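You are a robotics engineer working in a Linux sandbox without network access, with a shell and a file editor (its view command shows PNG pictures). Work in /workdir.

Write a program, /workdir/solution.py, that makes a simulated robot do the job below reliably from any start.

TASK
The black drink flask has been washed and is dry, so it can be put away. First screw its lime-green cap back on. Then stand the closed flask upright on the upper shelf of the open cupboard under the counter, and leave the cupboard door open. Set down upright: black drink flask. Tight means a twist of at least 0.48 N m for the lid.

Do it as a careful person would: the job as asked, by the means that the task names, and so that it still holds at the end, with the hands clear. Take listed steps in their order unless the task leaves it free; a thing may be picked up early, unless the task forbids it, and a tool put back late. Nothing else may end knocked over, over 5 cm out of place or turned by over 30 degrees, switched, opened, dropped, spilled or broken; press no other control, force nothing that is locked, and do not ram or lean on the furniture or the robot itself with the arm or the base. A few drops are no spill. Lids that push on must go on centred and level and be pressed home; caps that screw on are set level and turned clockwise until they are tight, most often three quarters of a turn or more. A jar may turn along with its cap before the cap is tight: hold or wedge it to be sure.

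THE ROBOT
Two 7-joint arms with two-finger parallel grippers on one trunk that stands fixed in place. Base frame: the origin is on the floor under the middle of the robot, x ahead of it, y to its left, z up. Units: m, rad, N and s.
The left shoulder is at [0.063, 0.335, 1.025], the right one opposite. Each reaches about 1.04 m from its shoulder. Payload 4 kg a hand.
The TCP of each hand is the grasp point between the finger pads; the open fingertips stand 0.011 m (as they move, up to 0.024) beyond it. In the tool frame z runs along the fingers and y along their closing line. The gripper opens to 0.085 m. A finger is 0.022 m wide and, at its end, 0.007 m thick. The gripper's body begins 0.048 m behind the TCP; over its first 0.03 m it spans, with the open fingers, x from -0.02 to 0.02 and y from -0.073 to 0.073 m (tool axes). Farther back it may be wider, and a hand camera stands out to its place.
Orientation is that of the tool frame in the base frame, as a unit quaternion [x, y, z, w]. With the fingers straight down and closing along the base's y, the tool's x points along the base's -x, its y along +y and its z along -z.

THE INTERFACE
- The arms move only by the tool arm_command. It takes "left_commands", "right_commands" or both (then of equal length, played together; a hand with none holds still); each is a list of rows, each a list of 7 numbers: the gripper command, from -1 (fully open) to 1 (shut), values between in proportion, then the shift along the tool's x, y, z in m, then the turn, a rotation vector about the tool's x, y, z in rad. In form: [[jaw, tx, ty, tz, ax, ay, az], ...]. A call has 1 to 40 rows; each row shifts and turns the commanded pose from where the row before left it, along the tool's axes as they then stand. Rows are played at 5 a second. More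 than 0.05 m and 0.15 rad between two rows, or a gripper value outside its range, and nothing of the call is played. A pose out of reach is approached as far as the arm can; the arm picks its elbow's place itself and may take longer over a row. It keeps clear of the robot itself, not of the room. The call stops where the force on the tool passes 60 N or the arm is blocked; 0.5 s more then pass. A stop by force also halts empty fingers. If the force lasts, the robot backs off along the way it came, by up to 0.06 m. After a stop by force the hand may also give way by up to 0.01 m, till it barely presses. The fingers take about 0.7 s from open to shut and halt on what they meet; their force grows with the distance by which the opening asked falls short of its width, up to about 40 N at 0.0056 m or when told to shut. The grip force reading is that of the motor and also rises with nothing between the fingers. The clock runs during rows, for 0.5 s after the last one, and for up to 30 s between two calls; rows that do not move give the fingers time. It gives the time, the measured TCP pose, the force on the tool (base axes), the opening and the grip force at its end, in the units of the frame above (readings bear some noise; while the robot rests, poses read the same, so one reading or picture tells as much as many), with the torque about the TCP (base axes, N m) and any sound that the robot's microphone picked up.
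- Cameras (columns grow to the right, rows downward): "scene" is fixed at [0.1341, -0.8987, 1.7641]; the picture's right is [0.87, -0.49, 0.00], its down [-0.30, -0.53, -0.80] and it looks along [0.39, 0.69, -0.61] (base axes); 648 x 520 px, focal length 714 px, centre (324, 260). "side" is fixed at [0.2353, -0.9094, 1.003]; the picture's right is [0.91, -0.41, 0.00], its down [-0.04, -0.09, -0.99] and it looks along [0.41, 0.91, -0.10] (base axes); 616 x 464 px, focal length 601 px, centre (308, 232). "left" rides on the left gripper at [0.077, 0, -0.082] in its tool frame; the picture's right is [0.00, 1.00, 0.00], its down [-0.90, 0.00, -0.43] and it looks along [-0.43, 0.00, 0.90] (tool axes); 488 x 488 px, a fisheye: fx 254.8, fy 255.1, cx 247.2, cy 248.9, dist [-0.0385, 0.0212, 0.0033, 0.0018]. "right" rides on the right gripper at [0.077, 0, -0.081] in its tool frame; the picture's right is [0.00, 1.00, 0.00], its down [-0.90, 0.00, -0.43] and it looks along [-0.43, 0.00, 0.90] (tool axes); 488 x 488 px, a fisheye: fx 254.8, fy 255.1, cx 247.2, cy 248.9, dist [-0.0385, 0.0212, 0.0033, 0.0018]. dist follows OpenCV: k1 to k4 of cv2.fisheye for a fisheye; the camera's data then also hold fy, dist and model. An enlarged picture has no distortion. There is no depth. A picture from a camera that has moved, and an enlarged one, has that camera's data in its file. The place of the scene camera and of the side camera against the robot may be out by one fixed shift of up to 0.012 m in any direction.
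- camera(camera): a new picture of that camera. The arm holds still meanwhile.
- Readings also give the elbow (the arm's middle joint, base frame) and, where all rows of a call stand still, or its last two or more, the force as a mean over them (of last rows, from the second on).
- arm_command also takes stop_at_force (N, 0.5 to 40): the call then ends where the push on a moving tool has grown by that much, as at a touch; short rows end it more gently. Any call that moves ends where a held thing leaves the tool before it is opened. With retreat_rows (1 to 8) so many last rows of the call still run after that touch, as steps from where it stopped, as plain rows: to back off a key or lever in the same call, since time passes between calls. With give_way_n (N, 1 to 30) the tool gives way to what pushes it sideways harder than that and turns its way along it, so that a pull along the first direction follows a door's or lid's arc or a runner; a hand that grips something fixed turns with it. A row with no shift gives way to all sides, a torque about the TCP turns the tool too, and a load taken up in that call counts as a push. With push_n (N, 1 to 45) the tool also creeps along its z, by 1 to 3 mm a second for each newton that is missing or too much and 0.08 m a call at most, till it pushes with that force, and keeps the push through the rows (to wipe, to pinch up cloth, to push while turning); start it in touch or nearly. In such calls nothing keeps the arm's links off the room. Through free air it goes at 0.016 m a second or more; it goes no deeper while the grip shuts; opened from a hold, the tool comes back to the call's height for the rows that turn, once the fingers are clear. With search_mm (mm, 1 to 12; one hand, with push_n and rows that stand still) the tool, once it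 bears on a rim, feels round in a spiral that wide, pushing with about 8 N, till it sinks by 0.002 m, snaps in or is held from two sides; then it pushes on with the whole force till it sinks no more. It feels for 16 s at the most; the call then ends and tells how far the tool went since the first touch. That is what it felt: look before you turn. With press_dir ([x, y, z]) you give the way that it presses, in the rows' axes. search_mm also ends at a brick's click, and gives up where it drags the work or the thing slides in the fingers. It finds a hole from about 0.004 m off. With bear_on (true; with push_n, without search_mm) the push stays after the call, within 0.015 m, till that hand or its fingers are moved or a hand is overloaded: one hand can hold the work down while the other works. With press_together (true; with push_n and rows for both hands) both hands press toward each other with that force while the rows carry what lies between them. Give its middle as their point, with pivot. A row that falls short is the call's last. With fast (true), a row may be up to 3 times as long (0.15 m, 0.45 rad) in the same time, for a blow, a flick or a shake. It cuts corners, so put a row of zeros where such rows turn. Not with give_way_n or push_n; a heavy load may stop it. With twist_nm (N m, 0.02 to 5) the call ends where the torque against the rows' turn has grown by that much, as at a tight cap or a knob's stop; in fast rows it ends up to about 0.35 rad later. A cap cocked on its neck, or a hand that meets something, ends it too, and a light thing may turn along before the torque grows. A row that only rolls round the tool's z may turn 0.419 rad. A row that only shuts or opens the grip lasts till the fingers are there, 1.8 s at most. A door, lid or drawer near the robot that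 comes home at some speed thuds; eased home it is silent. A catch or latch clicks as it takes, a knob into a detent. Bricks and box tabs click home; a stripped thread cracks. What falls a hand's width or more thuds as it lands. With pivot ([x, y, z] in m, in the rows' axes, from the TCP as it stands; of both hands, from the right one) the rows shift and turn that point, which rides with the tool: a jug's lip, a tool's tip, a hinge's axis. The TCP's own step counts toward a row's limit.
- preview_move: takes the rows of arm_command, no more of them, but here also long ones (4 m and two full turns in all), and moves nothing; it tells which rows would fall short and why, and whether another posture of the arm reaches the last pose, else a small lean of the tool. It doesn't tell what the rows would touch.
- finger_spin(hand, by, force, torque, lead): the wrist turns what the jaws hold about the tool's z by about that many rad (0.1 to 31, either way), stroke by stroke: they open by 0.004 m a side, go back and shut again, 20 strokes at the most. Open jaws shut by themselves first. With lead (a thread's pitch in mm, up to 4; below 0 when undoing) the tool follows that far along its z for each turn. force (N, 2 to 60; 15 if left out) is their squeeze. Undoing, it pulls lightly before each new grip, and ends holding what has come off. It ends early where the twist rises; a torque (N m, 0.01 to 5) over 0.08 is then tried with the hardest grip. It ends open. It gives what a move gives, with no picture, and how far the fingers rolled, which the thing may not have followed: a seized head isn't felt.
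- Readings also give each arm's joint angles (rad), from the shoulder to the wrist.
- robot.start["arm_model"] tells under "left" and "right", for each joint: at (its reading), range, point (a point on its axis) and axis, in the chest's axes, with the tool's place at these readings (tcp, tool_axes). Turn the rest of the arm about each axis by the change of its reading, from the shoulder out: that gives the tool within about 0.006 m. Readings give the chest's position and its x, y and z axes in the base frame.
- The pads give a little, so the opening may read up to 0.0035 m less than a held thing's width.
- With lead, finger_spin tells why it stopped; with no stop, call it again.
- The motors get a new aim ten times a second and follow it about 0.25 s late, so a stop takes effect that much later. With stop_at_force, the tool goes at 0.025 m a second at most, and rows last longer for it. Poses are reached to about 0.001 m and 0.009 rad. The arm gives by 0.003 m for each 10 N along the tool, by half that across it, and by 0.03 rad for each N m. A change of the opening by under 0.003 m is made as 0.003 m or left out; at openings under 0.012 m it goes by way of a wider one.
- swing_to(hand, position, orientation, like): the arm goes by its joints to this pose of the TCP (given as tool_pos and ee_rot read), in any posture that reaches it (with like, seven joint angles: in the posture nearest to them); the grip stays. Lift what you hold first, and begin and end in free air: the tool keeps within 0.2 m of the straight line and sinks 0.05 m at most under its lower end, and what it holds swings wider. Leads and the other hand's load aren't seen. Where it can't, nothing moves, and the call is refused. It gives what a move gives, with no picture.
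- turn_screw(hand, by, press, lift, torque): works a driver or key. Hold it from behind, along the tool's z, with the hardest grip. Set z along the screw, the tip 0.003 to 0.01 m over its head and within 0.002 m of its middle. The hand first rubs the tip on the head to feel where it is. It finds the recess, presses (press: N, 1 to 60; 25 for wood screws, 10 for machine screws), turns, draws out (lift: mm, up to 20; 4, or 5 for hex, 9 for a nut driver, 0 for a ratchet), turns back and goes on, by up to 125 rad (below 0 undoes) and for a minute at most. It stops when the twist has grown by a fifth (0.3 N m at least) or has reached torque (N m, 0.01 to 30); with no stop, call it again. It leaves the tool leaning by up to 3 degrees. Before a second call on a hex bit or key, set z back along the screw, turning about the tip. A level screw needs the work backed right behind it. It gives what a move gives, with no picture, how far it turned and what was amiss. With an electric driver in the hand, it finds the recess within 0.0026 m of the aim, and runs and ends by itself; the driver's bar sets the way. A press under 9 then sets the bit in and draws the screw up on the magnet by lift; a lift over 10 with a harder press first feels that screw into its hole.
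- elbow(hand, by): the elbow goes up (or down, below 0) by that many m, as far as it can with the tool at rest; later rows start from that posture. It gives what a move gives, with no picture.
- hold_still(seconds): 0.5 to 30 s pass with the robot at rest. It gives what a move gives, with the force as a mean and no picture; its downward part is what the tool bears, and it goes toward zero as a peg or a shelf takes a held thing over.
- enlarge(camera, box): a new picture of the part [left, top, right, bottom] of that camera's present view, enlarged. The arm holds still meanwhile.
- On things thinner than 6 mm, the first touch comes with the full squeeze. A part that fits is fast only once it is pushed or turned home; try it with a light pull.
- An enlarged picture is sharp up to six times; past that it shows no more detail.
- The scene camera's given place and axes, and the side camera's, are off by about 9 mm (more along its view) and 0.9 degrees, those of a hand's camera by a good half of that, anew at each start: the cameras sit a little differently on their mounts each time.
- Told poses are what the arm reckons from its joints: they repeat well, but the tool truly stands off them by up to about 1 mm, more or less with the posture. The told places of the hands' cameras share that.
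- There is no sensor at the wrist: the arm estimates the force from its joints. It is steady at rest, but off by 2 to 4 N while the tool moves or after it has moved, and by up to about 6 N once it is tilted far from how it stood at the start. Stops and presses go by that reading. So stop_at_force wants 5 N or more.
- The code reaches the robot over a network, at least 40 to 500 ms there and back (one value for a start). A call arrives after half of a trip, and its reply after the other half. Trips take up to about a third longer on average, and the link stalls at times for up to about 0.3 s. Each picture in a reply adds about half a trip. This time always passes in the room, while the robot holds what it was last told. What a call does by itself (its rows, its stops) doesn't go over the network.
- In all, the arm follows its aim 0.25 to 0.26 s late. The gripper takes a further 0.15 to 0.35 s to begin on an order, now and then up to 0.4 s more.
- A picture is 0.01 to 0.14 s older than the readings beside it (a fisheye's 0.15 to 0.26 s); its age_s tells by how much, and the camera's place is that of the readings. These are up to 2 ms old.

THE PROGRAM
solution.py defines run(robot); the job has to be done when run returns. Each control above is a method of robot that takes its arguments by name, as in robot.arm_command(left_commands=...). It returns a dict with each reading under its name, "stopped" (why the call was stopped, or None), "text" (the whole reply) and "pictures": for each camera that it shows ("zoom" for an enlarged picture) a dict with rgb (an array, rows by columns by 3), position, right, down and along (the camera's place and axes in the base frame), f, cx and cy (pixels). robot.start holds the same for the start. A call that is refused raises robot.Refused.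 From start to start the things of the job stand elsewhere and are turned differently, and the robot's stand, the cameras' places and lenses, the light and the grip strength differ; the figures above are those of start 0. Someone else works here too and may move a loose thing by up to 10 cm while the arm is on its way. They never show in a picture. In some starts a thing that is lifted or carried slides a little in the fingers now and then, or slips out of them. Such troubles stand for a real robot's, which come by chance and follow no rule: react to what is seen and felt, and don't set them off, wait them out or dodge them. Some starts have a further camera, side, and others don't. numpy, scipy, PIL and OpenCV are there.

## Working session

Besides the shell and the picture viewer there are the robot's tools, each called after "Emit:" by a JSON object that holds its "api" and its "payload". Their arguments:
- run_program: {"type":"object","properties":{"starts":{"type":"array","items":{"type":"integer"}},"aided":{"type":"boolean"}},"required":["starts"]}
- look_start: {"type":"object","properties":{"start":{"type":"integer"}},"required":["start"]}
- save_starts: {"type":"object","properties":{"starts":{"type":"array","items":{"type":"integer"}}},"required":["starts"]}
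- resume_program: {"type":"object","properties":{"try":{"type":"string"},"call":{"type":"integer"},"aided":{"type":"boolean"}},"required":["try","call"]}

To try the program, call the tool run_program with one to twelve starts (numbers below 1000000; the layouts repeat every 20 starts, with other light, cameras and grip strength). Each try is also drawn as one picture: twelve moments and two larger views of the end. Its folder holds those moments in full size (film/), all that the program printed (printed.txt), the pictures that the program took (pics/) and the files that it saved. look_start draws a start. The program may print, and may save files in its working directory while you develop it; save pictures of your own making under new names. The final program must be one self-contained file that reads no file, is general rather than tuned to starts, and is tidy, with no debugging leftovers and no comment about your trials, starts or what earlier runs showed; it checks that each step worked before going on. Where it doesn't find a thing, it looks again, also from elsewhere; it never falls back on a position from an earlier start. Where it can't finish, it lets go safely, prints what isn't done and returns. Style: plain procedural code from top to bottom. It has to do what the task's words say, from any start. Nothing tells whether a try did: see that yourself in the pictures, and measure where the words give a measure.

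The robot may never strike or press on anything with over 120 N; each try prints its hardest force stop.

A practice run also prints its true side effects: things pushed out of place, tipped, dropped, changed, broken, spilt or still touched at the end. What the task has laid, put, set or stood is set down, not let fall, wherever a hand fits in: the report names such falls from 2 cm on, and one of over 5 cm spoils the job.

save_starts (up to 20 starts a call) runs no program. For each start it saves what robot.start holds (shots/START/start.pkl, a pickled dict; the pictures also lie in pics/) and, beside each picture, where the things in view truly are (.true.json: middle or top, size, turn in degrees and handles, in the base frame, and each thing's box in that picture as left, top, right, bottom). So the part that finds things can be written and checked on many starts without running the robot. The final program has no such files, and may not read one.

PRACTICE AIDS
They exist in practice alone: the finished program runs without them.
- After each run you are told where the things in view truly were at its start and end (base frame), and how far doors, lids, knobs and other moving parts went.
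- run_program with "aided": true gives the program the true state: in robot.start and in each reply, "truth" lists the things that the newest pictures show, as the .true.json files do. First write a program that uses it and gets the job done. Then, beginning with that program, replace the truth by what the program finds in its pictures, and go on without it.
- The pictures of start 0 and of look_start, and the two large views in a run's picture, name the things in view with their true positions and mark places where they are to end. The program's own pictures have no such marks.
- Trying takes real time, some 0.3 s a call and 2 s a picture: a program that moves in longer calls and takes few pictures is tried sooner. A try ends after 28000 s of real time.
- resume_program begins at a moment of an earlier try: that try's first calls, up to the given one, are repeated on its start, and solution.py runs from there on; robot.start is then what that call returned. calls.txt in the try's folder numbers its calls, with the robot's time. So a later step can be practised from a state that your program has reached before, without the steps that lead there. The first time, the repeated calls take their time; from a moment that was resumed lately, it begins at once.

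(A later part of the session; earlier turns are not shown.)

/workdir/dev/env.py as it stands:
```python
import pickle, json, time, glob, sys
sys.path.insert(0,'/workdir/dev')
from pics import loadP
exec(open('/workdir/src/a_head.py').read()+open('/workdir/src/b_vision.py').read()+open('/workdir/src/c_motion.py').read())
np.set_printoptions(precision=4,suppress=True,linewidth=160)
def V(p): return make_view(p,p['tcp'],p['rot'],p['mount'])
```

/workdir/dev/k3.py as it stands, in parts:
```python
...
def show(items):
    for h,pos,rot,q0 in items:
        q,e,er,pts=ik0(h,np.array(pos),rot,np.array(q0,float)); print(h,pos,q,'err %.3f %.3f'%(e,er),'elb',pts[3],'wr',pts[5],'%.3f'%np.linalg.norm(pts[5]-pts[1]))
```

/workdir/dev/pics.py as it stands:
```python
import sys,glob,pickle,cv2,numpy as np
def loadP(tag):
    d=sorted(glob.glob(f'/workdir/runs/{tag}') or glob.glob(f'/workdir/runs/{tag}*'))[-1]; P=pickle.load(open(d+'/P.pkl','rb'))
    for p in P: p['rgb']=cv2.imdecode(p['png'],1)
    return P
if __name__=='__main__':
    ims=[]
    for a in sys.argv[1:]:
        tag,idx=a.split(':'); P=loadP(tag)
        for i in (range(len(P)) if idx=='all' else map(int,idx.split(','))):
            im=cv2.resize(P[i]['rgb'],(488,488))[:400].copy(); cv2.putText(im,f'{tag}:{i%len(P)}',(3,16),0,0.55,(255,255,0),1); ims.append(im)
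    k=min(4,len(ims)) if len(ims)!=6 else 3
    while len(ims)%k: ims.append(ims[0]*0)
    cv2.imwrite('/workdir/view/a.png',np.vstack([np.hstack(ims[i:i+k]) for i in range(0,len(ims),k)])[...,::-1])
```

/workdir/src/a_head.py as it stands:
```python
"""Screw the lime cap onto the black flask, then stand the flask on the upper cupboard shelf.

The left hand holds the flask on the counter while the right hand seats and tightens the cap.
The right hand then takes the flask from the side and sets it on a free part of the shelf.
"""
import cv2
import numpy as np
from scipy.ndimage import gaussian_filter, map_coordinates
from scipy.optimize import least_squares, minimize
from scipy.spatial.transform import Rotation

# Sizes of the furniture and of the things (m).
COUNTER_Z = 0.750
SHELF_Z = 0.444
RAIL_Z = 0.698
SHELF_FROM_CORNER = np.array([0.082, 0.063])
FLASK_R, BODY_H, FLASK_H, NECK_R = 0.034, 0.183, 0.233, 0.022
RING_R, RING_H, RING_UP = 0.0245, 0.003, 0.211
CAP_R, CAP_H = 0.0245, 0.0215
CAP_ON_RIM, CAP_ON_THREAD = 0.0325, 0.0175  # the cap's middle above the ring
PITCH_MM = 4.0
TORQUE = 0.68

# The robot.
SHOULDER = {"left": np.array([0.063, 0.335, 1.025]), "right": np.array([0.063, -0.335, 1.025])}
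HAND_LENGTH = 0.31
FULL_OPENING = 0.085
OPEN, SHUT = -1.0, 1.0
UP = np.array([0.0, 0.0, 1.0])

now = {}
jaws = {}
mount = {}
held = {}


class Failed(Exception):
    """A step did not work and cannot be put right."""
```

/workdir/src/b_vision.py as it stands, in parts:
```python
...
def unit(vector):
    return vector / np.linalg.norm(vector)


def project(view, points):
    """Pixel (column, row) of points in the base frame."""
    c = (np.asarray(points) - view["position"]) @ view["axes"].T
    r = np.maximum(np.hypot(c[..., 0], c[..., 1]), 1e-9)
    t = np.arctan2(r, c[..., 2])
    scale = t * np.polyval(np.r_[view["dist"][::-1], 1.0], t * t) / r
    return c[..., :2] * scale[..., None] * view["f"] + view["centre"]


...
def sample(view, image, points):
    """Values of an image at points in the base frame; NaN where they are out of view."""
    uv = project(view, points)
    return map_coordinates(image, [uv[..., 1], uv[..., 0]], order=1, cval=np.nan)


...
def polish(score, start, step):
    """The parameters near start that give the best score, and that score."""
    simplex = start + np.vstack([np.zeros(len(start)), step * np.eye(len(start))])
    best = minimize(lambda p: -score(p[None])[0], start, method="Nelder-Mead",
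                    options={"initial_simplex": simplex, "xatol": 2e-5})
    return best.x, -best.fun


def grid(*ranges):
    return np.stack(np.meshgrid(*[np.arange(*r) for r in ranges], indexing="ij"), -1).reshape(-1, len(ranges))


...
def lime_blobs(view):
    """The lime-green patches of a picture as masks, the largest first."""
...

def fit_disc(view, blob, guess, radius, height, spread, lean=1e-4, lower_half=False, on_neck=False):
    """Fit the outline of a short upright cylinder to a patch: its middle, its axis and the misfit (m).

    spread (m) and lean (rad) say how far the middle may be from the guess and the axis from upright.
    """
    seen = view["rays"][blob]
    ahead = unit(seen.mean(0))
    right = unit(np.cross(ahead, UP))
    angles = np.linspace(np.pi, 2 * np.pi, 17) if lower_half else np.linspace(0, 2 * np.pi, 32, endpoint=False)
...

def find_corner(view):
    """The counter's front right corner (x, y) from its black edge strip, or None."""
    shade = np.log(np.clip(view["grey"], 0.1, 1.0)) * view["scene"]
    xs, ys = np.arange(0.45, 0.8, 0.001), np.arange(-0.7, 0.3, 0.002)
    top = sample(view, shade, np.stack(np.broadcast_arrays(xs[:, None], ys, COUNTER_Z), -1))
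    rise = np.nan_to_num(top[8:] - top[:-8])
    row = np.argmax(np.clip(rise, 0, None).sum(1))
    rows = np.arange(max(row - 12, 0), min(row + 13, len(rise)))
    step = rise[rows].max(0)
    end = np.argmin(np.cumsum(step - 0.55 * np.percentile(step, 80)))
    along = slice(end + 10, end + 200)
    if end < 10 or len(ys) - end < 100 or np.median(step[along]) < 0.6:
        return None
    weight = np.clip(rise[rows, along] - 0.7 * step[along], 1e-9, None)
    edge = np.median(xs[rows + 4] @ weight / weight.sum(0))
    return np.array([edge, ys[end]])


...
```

```bash
cd /workdir; python3 - <<'E'
s=open('src/b_vision.py').read()
a=s.index('def fit_disc'); b=s.index('def find_corner')
s=s[:a]+'''def fit_disc(view, blob, guess, radius, height, spread=0.05, axis=UP, lean=1e-4, lower_half=False, on_neck=False):
    """Fit the outline of a short cylinder to a patch: its middle, its axis and the misfit (m).

    spread (m) and lean (rad) say how far the middle may be from the guess and the axis from the one given.
    Of a part on the flask's neck only the near side is taken to show.
    """
    seen = view["rays"][blob]
    ahead = unit(seen.mean(0))
    right = unit(np.cross(ahead, UP))
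    angles = np.linspace(np.pi, 2 * np.pi, 17) if lower_half else np.linspace(0, 2 * np.pi, 32, endpoint=False)
    ways = np.outer(np.cos(angles), right) + np.outer(np.sin(angles), np.cross(right, ahead))
    reach = seen @ ways.T / (seen @ ahead)[:, None]
    inner = cv2.erode(view["lens"].astype(np.uint8), np.ones((5, 5)), borderValue=0)[blob] > 0
    whole = inner[reach.argmax(0)]
    turn = np.linspace(0, 2 * np.pi, 90, endpoint=False)
    circle = radius * np.c_[np.cos(turn), np.sin(turn)] @ null_space([axis]).T
    rims = np.vstack([circle - height / 2 * axis, circle + height / 2 * axis])
    if on_neck:
        rims = rims[rims @ np.cross(UP, right) < 0.1 * radius]

    def misfit(p):
        d = p[:3] + Rotation.from_rotvec(p[3:]).apply(rims) - view["position"]
        return ((d @ ways.T / (d @ ahead)[:, None]).max(0) - reach.max(0))[whole] * view["f"][0] - 0.4

    start = np.r_[guess, np.zeros(3)]
    sigma = np.r_[np.broadcast_to(spread, 3), np.broadcast_to(lean, 3)]
    p = least_squares(lambda q: np.r_[np.arcsinh(2 * misfit(q)), (q - start) / sigma], start,
                      x_scale=np.minimum(sigma, 0.01), max_nfev=60).x
    error = np.percentile(abs(misfit(p)), 75) if whole.sum() >= 6 else np.inf
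    distance = np.linalg.norm(p[:3] - view["position"])
    return p[:3], Rotation.from_rotvec(p[3:]).apply(axis), error * distance / view["f"][0]


def discs_near(view, guess, radius, height, **options):
    """Middle and axis of each lime patch that fits such a cylinder close to the guess."""
    fits = [fit_disc(view, blob, guess, radius, height, **options) for blob in lime_blobs(view)[:4]
            if unit(view["rays"][blob].mean(0)) @ unit(guess - view["position"]) > 0.7]
    return [(middle, axis) for middle, axis, error in fits if error < 0.001 and np.linalg.norm(middle - guess) < 0.05]


def find_ring(view, guess, axis=UP):
    """Middle of the lime ring under the flask's thread, seen from close by, or None."""
    fits = discs_near(view, guess, RING_R, RING_H, axis=axis, lower_half=True, on_neck=True)
    return min((middle for middle, _ in fits), key=lambda middle: middle[2], default=None)


def find_cap(view):
    """Middle and axis of the cap where it stands on a face or lies on its side on the counter, or None."""
    postures = [(CAP_H / 2, UP, 1e-4)] + [(CAP_R, heading(yaw), [1e-4, 1e-4, 1]) for yaw in (0, 45, 90, 135)]
    for blob in lime_blobs(view)[:4]:
        ray = view["rays"][blob].mean(0)
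        if ray[2] > -0.1:
            continue
        fits = []
        for height, axis, lean in postures:
            guess = view["position"] + ray * (COUNTER_Z + height - view["position"][2]) / ray[2]
            fits.append(fit_disc(view, blob, guess, CAP_R, CAP_H, [0.05, 0.05, 0.0002], axis, lean))
            if fits[0][2] < 0.0012:
                break
        middle, axis, error = min(fits, key=lambda fit: fit[2])
        if error < 0.003:
            return middle, axis
    return None


def open_side_up(view, cap):
    """Whether a cap that stands on a face shows a bright rim round a darker inside."""
    away = np.arctan2(*(cap - view["position"])[1::-1]) + np.linspace(-1.7, 1.7, 15)
    spokes = np.c_[np.cos(away), np.sin(away), 0 * away]
    face = cap + CAP_H / 2 * UP + np.arange(0.015, 0.0246, 0.0005)[:, None, None] * spokes
    lime = sample(view, view["rgb"] @ [0.5, 0.5, -1], face)
    return np.median(lime[:12].min(0) / lime[12:].max(0)) < 0.9


def flask_outline(view, image, feet, axes, heights, width):
    """For each foot and axis, how much brighter the image is just outside the flask's outline than inside."""
    radii = np.interp(heights, [BODY_H, RING_UP - 0.002], [FLASK_R, NECK_R])[:, None] - 0.0005
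    feet, axes = (a[:, None] for a in np.broadcast_arrays(feet, axes))
    toward = view["position"] - feet
    toward = toward - axes * (toward * axes).sum(2, keepdims=True)
    distance = np.maximum(np.linalg.norm(toward, axis=2, keepdims=True), 0.04)
    sine = radii / distance
    steps = []
    for side in (-1, 1):
        normal = (toward * sine + side * np.cross(axes, toward) * np.sqrt(1 - sine ** 2)) / distance
        inside, outside = (sample(view, image, feet + axes * heights[:, None] + normal * (radii + w))
                           for w in (-width, width))
        steps.append(np.clip(outside - inside, -1, 1))
    return np.nansum(steps, (0, 2)) / np.maximum(np.isfinite(steps).sum((0, 2)), len(heights) * 1.3)


def find_flask(view, near=None):
    """Foot of the flask where it stands on the counter, from its dark outline and lime neck, or None."""
    heights = np.r_[np.linspace(0.01, 0.13, 8), np.linspace(0.14, 0.175, 6), np.linspace(0.188, 0.203, 4)]
    blobs = lime_blobs(view)
    if not blobs:
        return None
    places = grid((0.5, 1.1, 0.004), (-0.6, 0.7, 0.004))
    if near is not None:
        places = places[np.linalg.norm(places - near[:2], axis=1) < 0.15]
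    toward = view["position"][:2] - places
    distance = np.maximum(np.linalg.norm(toward, axis=1), 0.05)
    front = np.c_[places + RING_R * toward / distance[:, None], np.full(len(places), COUNTER_Z + RING_UP)]
    from_lime = cv2.distanceTransform((~np.any(blobs, axis=0)).astype(np.uint8), cv2.DIST_L2, 3)
    places = places[sample(view, from_lime, front) < 3 + 0.004 * view["f"][0] / distance]
    if not len(places):
        return None

    def score(image, spots, width):
        return flask_outline(view, image * view["scene"], np.c_[spots, np.full(len(spots), COUNTER_Z)], UP, heights, width)

    shade = np.log(np.clip(view["grey"], 0.12, 0.8))
    place = places[np.argmax(score(shade, places, 0.004))]
    pixel = np.linalg.norm(place - view["position"][:2]) / view["f"][0]
    for width in (max(0.002, 1.5 * pixel), pixel):
        place, _ = polish(lambda p: score(view["grey"], p, width), place, 0.002)
    return np.r_[place, COUNTER_Z] if score(shade, place[None], 0.003 + pixel)[0] > 0.4 else None


def flask_axis(view, ring):
    """Axis of the flask between the fingers, where it can only have tipped about their closing line."""
    axes = Rotation.from_rotvec(np.outer(np.arange(-0.45, 0.45, 0.003), view["rot"][:, 1])).apply(UP)
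    lowest = min(RING_UP - (ring - view["tcp"])[2] + 0.012, 0.16)
    scores = sum(flask_outline(view, view["grey"], ring - RING_UP * axes + aside * view["rot"][:, 1], axes,
                               np.linspace(lowest, 0.175, 12), 0.0007) for aside in (-0.0004, 0, 0.0004))
    return axes[np.argmax(scores)]


'''+s[b:]
s=s.replace('def project(view','''def heading(yaw):
    """Level unit vector at that many degrees from the base's x."""
    return np.array([np.cos(np.radians(yaw)), np.sin(np.radians(yaw)), 0.0])


def yaw_of(vector):
    return np.degrees(np.arctan2(vector[1], vector[0]))


def project(view''',1)
open('src/b_vision.py','w').write(s)
s=open('src/a_head.py').read().replace('from scipy.ndimage','from scipy.linalg import null_space\nfrom scipy.ndimage'); open('src/a_head.py','w').write(s)
E
cat > /tmp/a.py <<'E'
exec(open('/workdir/dev/env.py').read())
for tag in [f'015_start{s}' for s in (3,4,5,13,7,8)]+['006_start4','006_start5','005_start13']:
    P=loadP(tag); o=[]; t0=time.time(); last=None
    for i,p in enumerate(P):
        h=p['hand']
        if 0.06<p['now'][h+'_width']<0.07 and abs(p['rot'][2,2])<0.3:
            v=V(p); r=find_ring(v,v['tcp']+0.07*UP)
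            if r is None: o.append(f'{i}:None'); continue
            a=flask_axis(v,r); r=find_ring(v,r,a); a2=flask_axis(v,r); f=np.cross(v['rot'][:,1],UP); f*=np.sign(f@v['rot'][:,2])
            o.append('%d%s:%.0f,%.0f,%.1f'%(i,h[0],(r-v['tcp'])@f*1000,(r-v['tcp'])[2]*1000,np.degrees(a2@f))+('' if abs((a-a2)@f)<0.01 else '(%.1f)'%np.degrees(a@f)))
    print(tag,*o)
E
python3 /tmp/a.py
```

```text
015_start3 8l:-2,62,2.1 10l:-3,63,-4.3(-2.7) 11l:-2,62,-2.1(-1.4) 12l:-3,63,-2.9(-2.1) 13l:-5,50,10.4(9.2) 19l:-5,62,0.5 25l:-4,62,-0.5 27l:-4,62,-0.5 29l:-4,62,-0.5 30l:-4,62,0.9 31l:-4,62,0.3 32l:-8,52,1.0 38l:-3,62,1.4 39l:-3,62,-2.9(-2.2) 40l:-3,62,-0.2 41l:-3,62,-0.3 42l:-3,62,-0.3 43l:-3,62,-0.5 44l:-3,62,-0.9 45l:-4,62,-0.5 46l:-5,63,-2.9 52r:-4,84,-1.9 53r:-4,84,-1.9 54r:2,71,-5.1 55r:5,71,-2.7 56r:4,71,-4.0
015_start4 8l:-2,61,0.5 10l:-2,61,0.5 11l:-2,61,0.5 12l:-7,52,-4.6(-3.8) 18l:-4,61,0.2 19l:-3,61,0.9 20l:-4,61,-0.3 21l:-3,61,0.5 26l:-4,61,-0.2 28l:-4,61,-0.9 29l:-3,61,0.5 30l:-4,61,0.2 36l:-4,61,0.2 38l:-3,61,0.3 39l:-4,61,0.3
015_start5 8l:-2,60,-0.9 10l:-3,61,-1.5 11l:-3,48,11.9(10.8) 17l:-3,60,-1.5 18l:-4,61,-2.4 19l:-3,60,-1.4 20l:-3,60,-1.0 26l:-2,60,-0.7 28l:-2,60,-0.7 29l:-3,60,-0.5 30l:-3,60,-1.2 31l:-3,60,-0.3 32l:-3,60,-0.7 33l:-3,60,-0.9 34l:-3,60,-0.9 35l:-3,60,-1.5 36l:-3,60,-1.5 37l:-3,60,-1.5 38l:-4,60,-1.5 44r:-3,81,-1.4 45r:-3,81,-1.4 46r:-4,81,-3.6(-2.7) 47r:-2,80,-0.7 48r:-3,81,-1.4
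015_start13 8l:-4,61,-1.9 10l:-3,61,-1.4 11l:-4,61,-1.7 12l:-6,46,19.5(15.8) 18l:-3,61,-1.2 19l:-2,62,-1.2 20l:-3,61,-0.9 21l:-3,61,-1.0 27l:-3,61,-1.4 29l:-2,61,-0.9 30l:-2,61,-0.7 31l:-2,62,-2.2 32l:-2,61,-1.7 33l:-3,61,-1.2 34l:-2,61,-1.2 35l:-5,60,-3.6 36l:-4,59,-2.9 42l:-3,61,-2.4 43l:-3,61,-2.6 44l:-3,61,-3.4 50r:-2,82,-0.5 51r:-3,83,-0.9 52r:-5,80,-1.9 53r:-3,80,-1.2 54r:-3,81,-1.7
015_start7 8l:-3,60,-0.7 10l:-3,60,-0.2 11l:-3,61,-1.2 12l:-3,60,-0.3 13l:-3,60,0.2 14l:-3,60,0.2 20l:-2,60,0.3 22l:-3,60,0.3 23l:-3,61,0.3 24l:-3,60,0.3 25l:-2,60,0.7 26l:-3,60,0.5 27l:-2,60,0.9 28l:-2,60,0.7 29l:-2,60,0.5 30l:-6,61,0.2 36r:-3,82,-0.5 37r:-3,82,0.9 38r:-9,75,-4.0 39r:-7,74,-2.9 40r:-5,75,-1.4
015_start8 8l:-2,61,1.7 10l:-2,61,1.4 11l:-2,61,1.4 12l:-2,61,2.9(4.1) 13l:-2,61,1.0 19l:-1,61,-0.5 20l:-2,61,0.5 21l:-2,61,1.2 22l:-2,61,-0.2 23l:-1,61,-1.7 24l:-2,61,-0.2 25l:-2,61,0.3 26l:-2,62,-0.0 27l:-2,62,0.2 28l:-1,62,-0.2 34r:-3,82,-6.0 35r:-2,82,-4.6 36r:-2,83,-4.3(-5.1) 37r:1,83,0.9 38r:1,83,0.3
006_start4 7l:-2,61,-0.3 8l:-1,61,0.7 9l:-2,61,-0.2 10l:-6,57,-4.8(-4.1)
006_start5 7l:-2,60,-1.5 8l:-3,22,-0.9
005_start13 8l:0,61,-2.1 15l:0,61,-2.1 16l:-6,45,15.6(14.3) 17l:-6,45,15.8(14.1) 18l:-6,45,16.3(15.0)
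```

```bash
cd /workdir; cat > /tmp/a.py <<'E'
exec(open('/workdir/dev/env.py').read())
ims=[]
for tag,i in [('015_start13',11),('015_start13',12),('015_start8',34),('015_start3',54)]:
    p=loadP(tag)[i]; v=V(p); r=find_ring(v,v['tcp']+0.07*UP); a=flask_axis(v,r); im=p['rgb'].copy()
    im=(255*(im/255.)**0.6).astype(np.uint8)
    for ax,col in ((UP,(0,255,255)),(a,(255,0,255))):
        for h in np.arange(0.06,0.206,0.01):
            c=r+(h-RING_UP)*ax; R=np.interp(h,[BODY_H,RING_UP-0.002],[FLASK_R,NECK_R])-0.0005
            t=v['position']-c; t-=ax*(t@ax); d=np.linalg.norm(t); t/=d
            for s in(-1,1):
                u=project(v,c+R*(t*R/d+s*np.cross(ax,t)*np.sqrt(1-(R/d)**2))); cv2.circle(im,tuple(int(x*4) for x in u),5,col,-1,shift=2)
    ims.append(im)
cv2.imwrite('/workdir/view/a.png',np.hstack(ims)[...,::-1])
E
python3 /tmp/a.py
```

```text
(no output)
```

View /workdir/view/a.png

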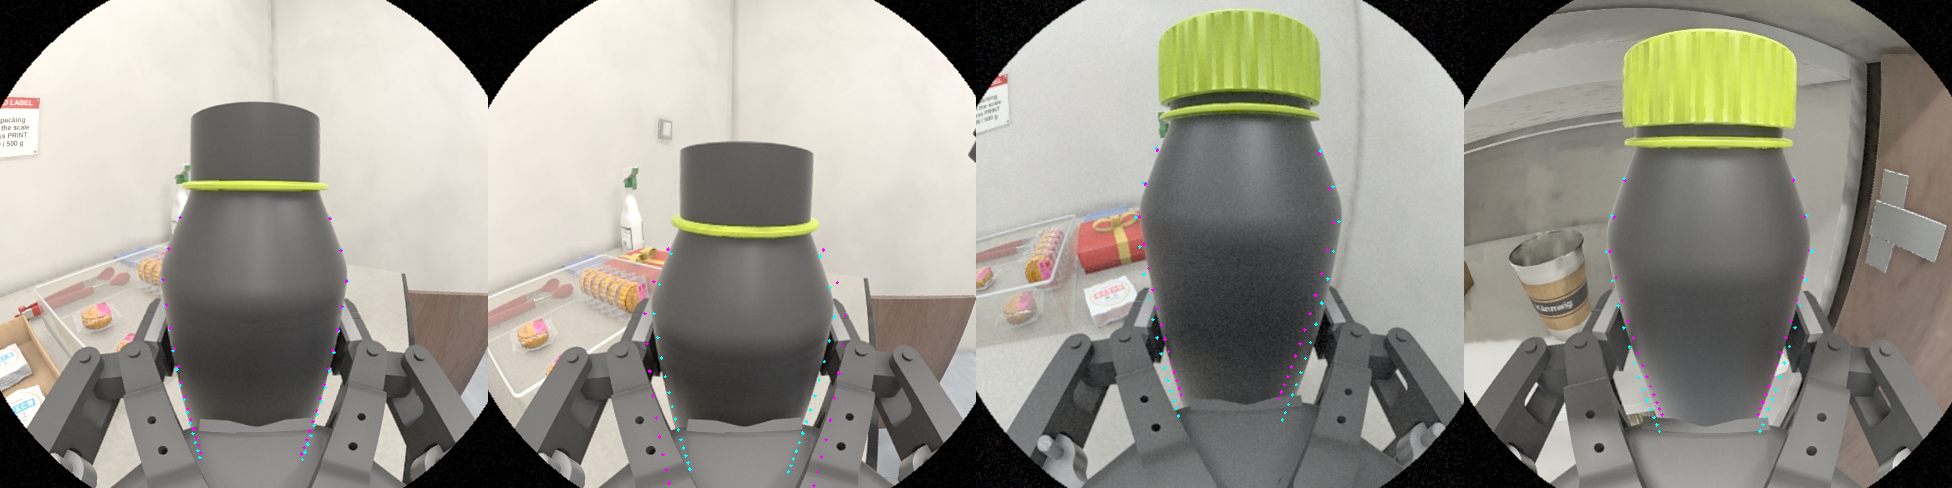

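```bash
cd /workdir; python3 - <<'E'
s=open('src/b_vision.py').read()
a=s.index('def flask_axis'); b=s.index('def find_corner')
s=s[:a]+'''def fit_flask(view, guess):
    """Middle of the ring and axis of a flask seen from its side and from close by, or None.

    The lime ring gives the height; the body's outline gives the place and the lean.
    """
    ring = find_ring(view, guess)
    if ring is None:
        return None
    across = unit(np.cross(UP, view["position"] - ring))
    toward = np.cross(across, UP)
    heights = np.r_[np.arange(0.06, 0.18, 0.004), np.linspace(0.187, 0.204, 8)]
    by_pads = abs(ring[2] - RING_UP + heights - view["tcp"][2] - 0.002) < 0.019
    shade = np.sqrt(np.clip(view["grey"], 0.0, 0.7))
    lime = np.clip(view["rgb"] @ [0.5, 0.5, -1], 0.0, None)
    arc = np.linspace(-0.9, 0.9, 9)[:, None, None]

    def band(middle, axis):
        rim = RING_R * (np.cos(arc) * np.cross(across, axis) + np.sin(arc) * across)
        return np.nan_to_num(sample(view, lime, middle + rim + np.outer([-0.0014, 0, 0.0014], axis))).mean()

    def axis_of(p):
        return unit(UP + 10 * p[3] * toward + 10 * p[4] * across)

    def score(trials, width):
        middle, axis = trials[0, :3], axis_of(trials[0])
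        body = flask_outline(view, shade, (middle - RING_UP * axis)[None], axis, heights[~by_pads], width)
        return body + 0.1 * band(middle, axis) / full - 20 * trials[0, 3] ** 2 - 200 * trials[0, 4] ** 2

    full = max(band(ring + up * UP, UP) for up in np.arange(-0.004, 0.0041, 0.001))
    p = np.r_[ring, 0.0, 0.0]
    for width in (0.0025, 0.001, 0.0005):
        p, _ = polish(lambda trials: score(trials, width), p, width)
    return p[:3], axis_of(p)


'''+s[b:]
open('src/b_vision.py','w').write(s)
E
cat > dev/t5.py <<'E'
exec(open('/workdir/dev/env.py').read())
for tag in sys.argv[1:] or [f'015_start{s}' for s in (3,4,5,13,7,8)]+['006_start4','006_start5','005_start13']:
    P=loadP(tag); o=[]; t0=time.time(); n=0
    for i,p in enumerate(P):
        h=p['hand']
        if 0.06<p['now'][h+'_width']<0.07 and abs(p['rot'][2,2])<0.3:
            v=V(p); r=fit_flask(v,v['tcp']+0.07*UP); n+=1
            if r is None: o.append(f'{i}:None'); continue
            r,a=r; f=np.cross(v['rot'][:,1],UP); f*=np.sign(f@v['rot'][:,2])
            o.append('%d%s:%.0f,%.0f,%.0f'%(i,h[0],(r-v['tcp'])@f*1000,(r-v['tcp'])[2]*1000,np.degrees(a@f))+('/%.0f'%np.degrees(a@v['rot'][:,1]) if abs(a@v['rot'][:,1])>0.025 else ''))
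    print(tag,*o,'%.2fs'%((time.time()-t0)/n))
E
python3 dev/t5.py
```

```text
015_start3 8l:-1,62,1 10l:-0,63,-1 11l:-0,62,2 12l:-1,62,1 13l:-3,52,-3 19l:-2,62,-0 25l:-2,62,-0 27l:-2,62,-1 29l:-3,62,1 30l:-2,62,1 31l:-2,62,2 32l:-5,52,1/-2 38l:-1,62,1 39l:-3,62,-3 40l:-2,62,1 41l:-3,62,-2 42l:-1,62,1 43l:-2,62,0 44l:-2,61,1 45l:-2,61,1 46l:-2,62,1 52r:-3,82,-0 53r:-3,82,-0 54r:6,71,-6/-2 55r:32,68,2 56r:38,69,-2 0.35s
015_start4 8l:-1,61,1 10l:-0,61,1 11l:0,61,1 12l:-4,51,1 18l:-2,60,1 19l:-2,61,1 20l:-2,60,1 21l:-2,60,1 26l:-2,60,1 28l:-2,60,1 29l:-1,60,1 30l:-2,60,1 36l:-2,61,1 38l:-2,60,1 39l:-2,60,1 0.29s
015_start5 8l:-1,60,1 10l:-1,60,0 11l:-3,49,2 17l:-1,60,1 18l:-1,60,1 19l:-1,60,1 20l:-1,60,1 26l:-1,60,1 28l:-0,59,1 29l:-1,60,1 30l:-1,60,1 31l:-1,60,1 32l:-1,60,1 33l:-1,60,1 34l:-1,60,1 35l:-2,60,1 36l:-1,60,1 37l:-1,60,1 38l:-2,60,1 44r:-2,81,0 45r:-2,82,-2 46r:-1,79,-1 47r:4,78,3/5 48r:0,80,-3 0.33s
015_start13 8l:-2,61,-1 10l:-2,60,1 11l:-3,60,0 12l:-5,49,-2/2 18l:-1,61,-1/2 19l:-1,61,1 20l:-1,61,0 21l:-1,61,-1/2 27l:-1,61,0 29l:-1,61,0 30l:-1,61,-1 31l:-1,61,1 32l:-1,61,0 33l:-1,61,0 34l:-1,61,1 35l:-3,59,0 36l:-3,59,0 42l:-1,60,0 43l:-1,60,0 44l:-2,61,-0 50r:-2,82,0 51r:-2,82,0 52r:-1,80,-3/-2 53r:2,80,0 54r:2,78,2 0.35s
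015_start7 8l:-2,60,1 10l:-2,60,0 11l:-1,60,1 12l:-2,60,0 13l:-1,60,1 14l:-2,60,1 20l:-1,60,1 22l:-1,60,1 23l:-1,60,1 24l:-1,60,1 25l:-1,60,1 26l:-2,60,0 27l:-1,60,1 28l:-1,60,1 29l:-1,60,1 30l:-4,60,2 36r:-3,82,1 37r:-2,82,1 38r:-6,73,-1 39r:0,73,-1 40r:2,73,1/-2 0.31s
015_start8 8l:0,62,-1 10l:0,62,-1 11l:-1,61,1 12l:1,62,-2 13l:-3,60,-3 19l:-1,61,0 20l:-1,61,0 21l:-3,61,-3 22l:-0,62,-1 23l:-0,62,-1 24l:-1,61,-1 25l:-0,61,-1 26l:-0,62,-1 27l:-2,61,-2 28l:-0,61,1 34r:-2,81,-0 35r:-2,81,-0 36r:3,82,-2/-3 37r:4,81,-1 38r:4,81,-1 0.33s
006_start4 7l:0,60,1 8l:0,60,1 9l:0,60,1 10l:-2,56,-1 0.24s
006_start5 7l:0,59,1 8l:-4,24,-2 0.26s
005_start13 8l:2,61,-0 15l:2,60,-0 16l:-3,47,-0/4 17l:-4,47,-1/4 18l:-3,47,-0/4 0.34s
```

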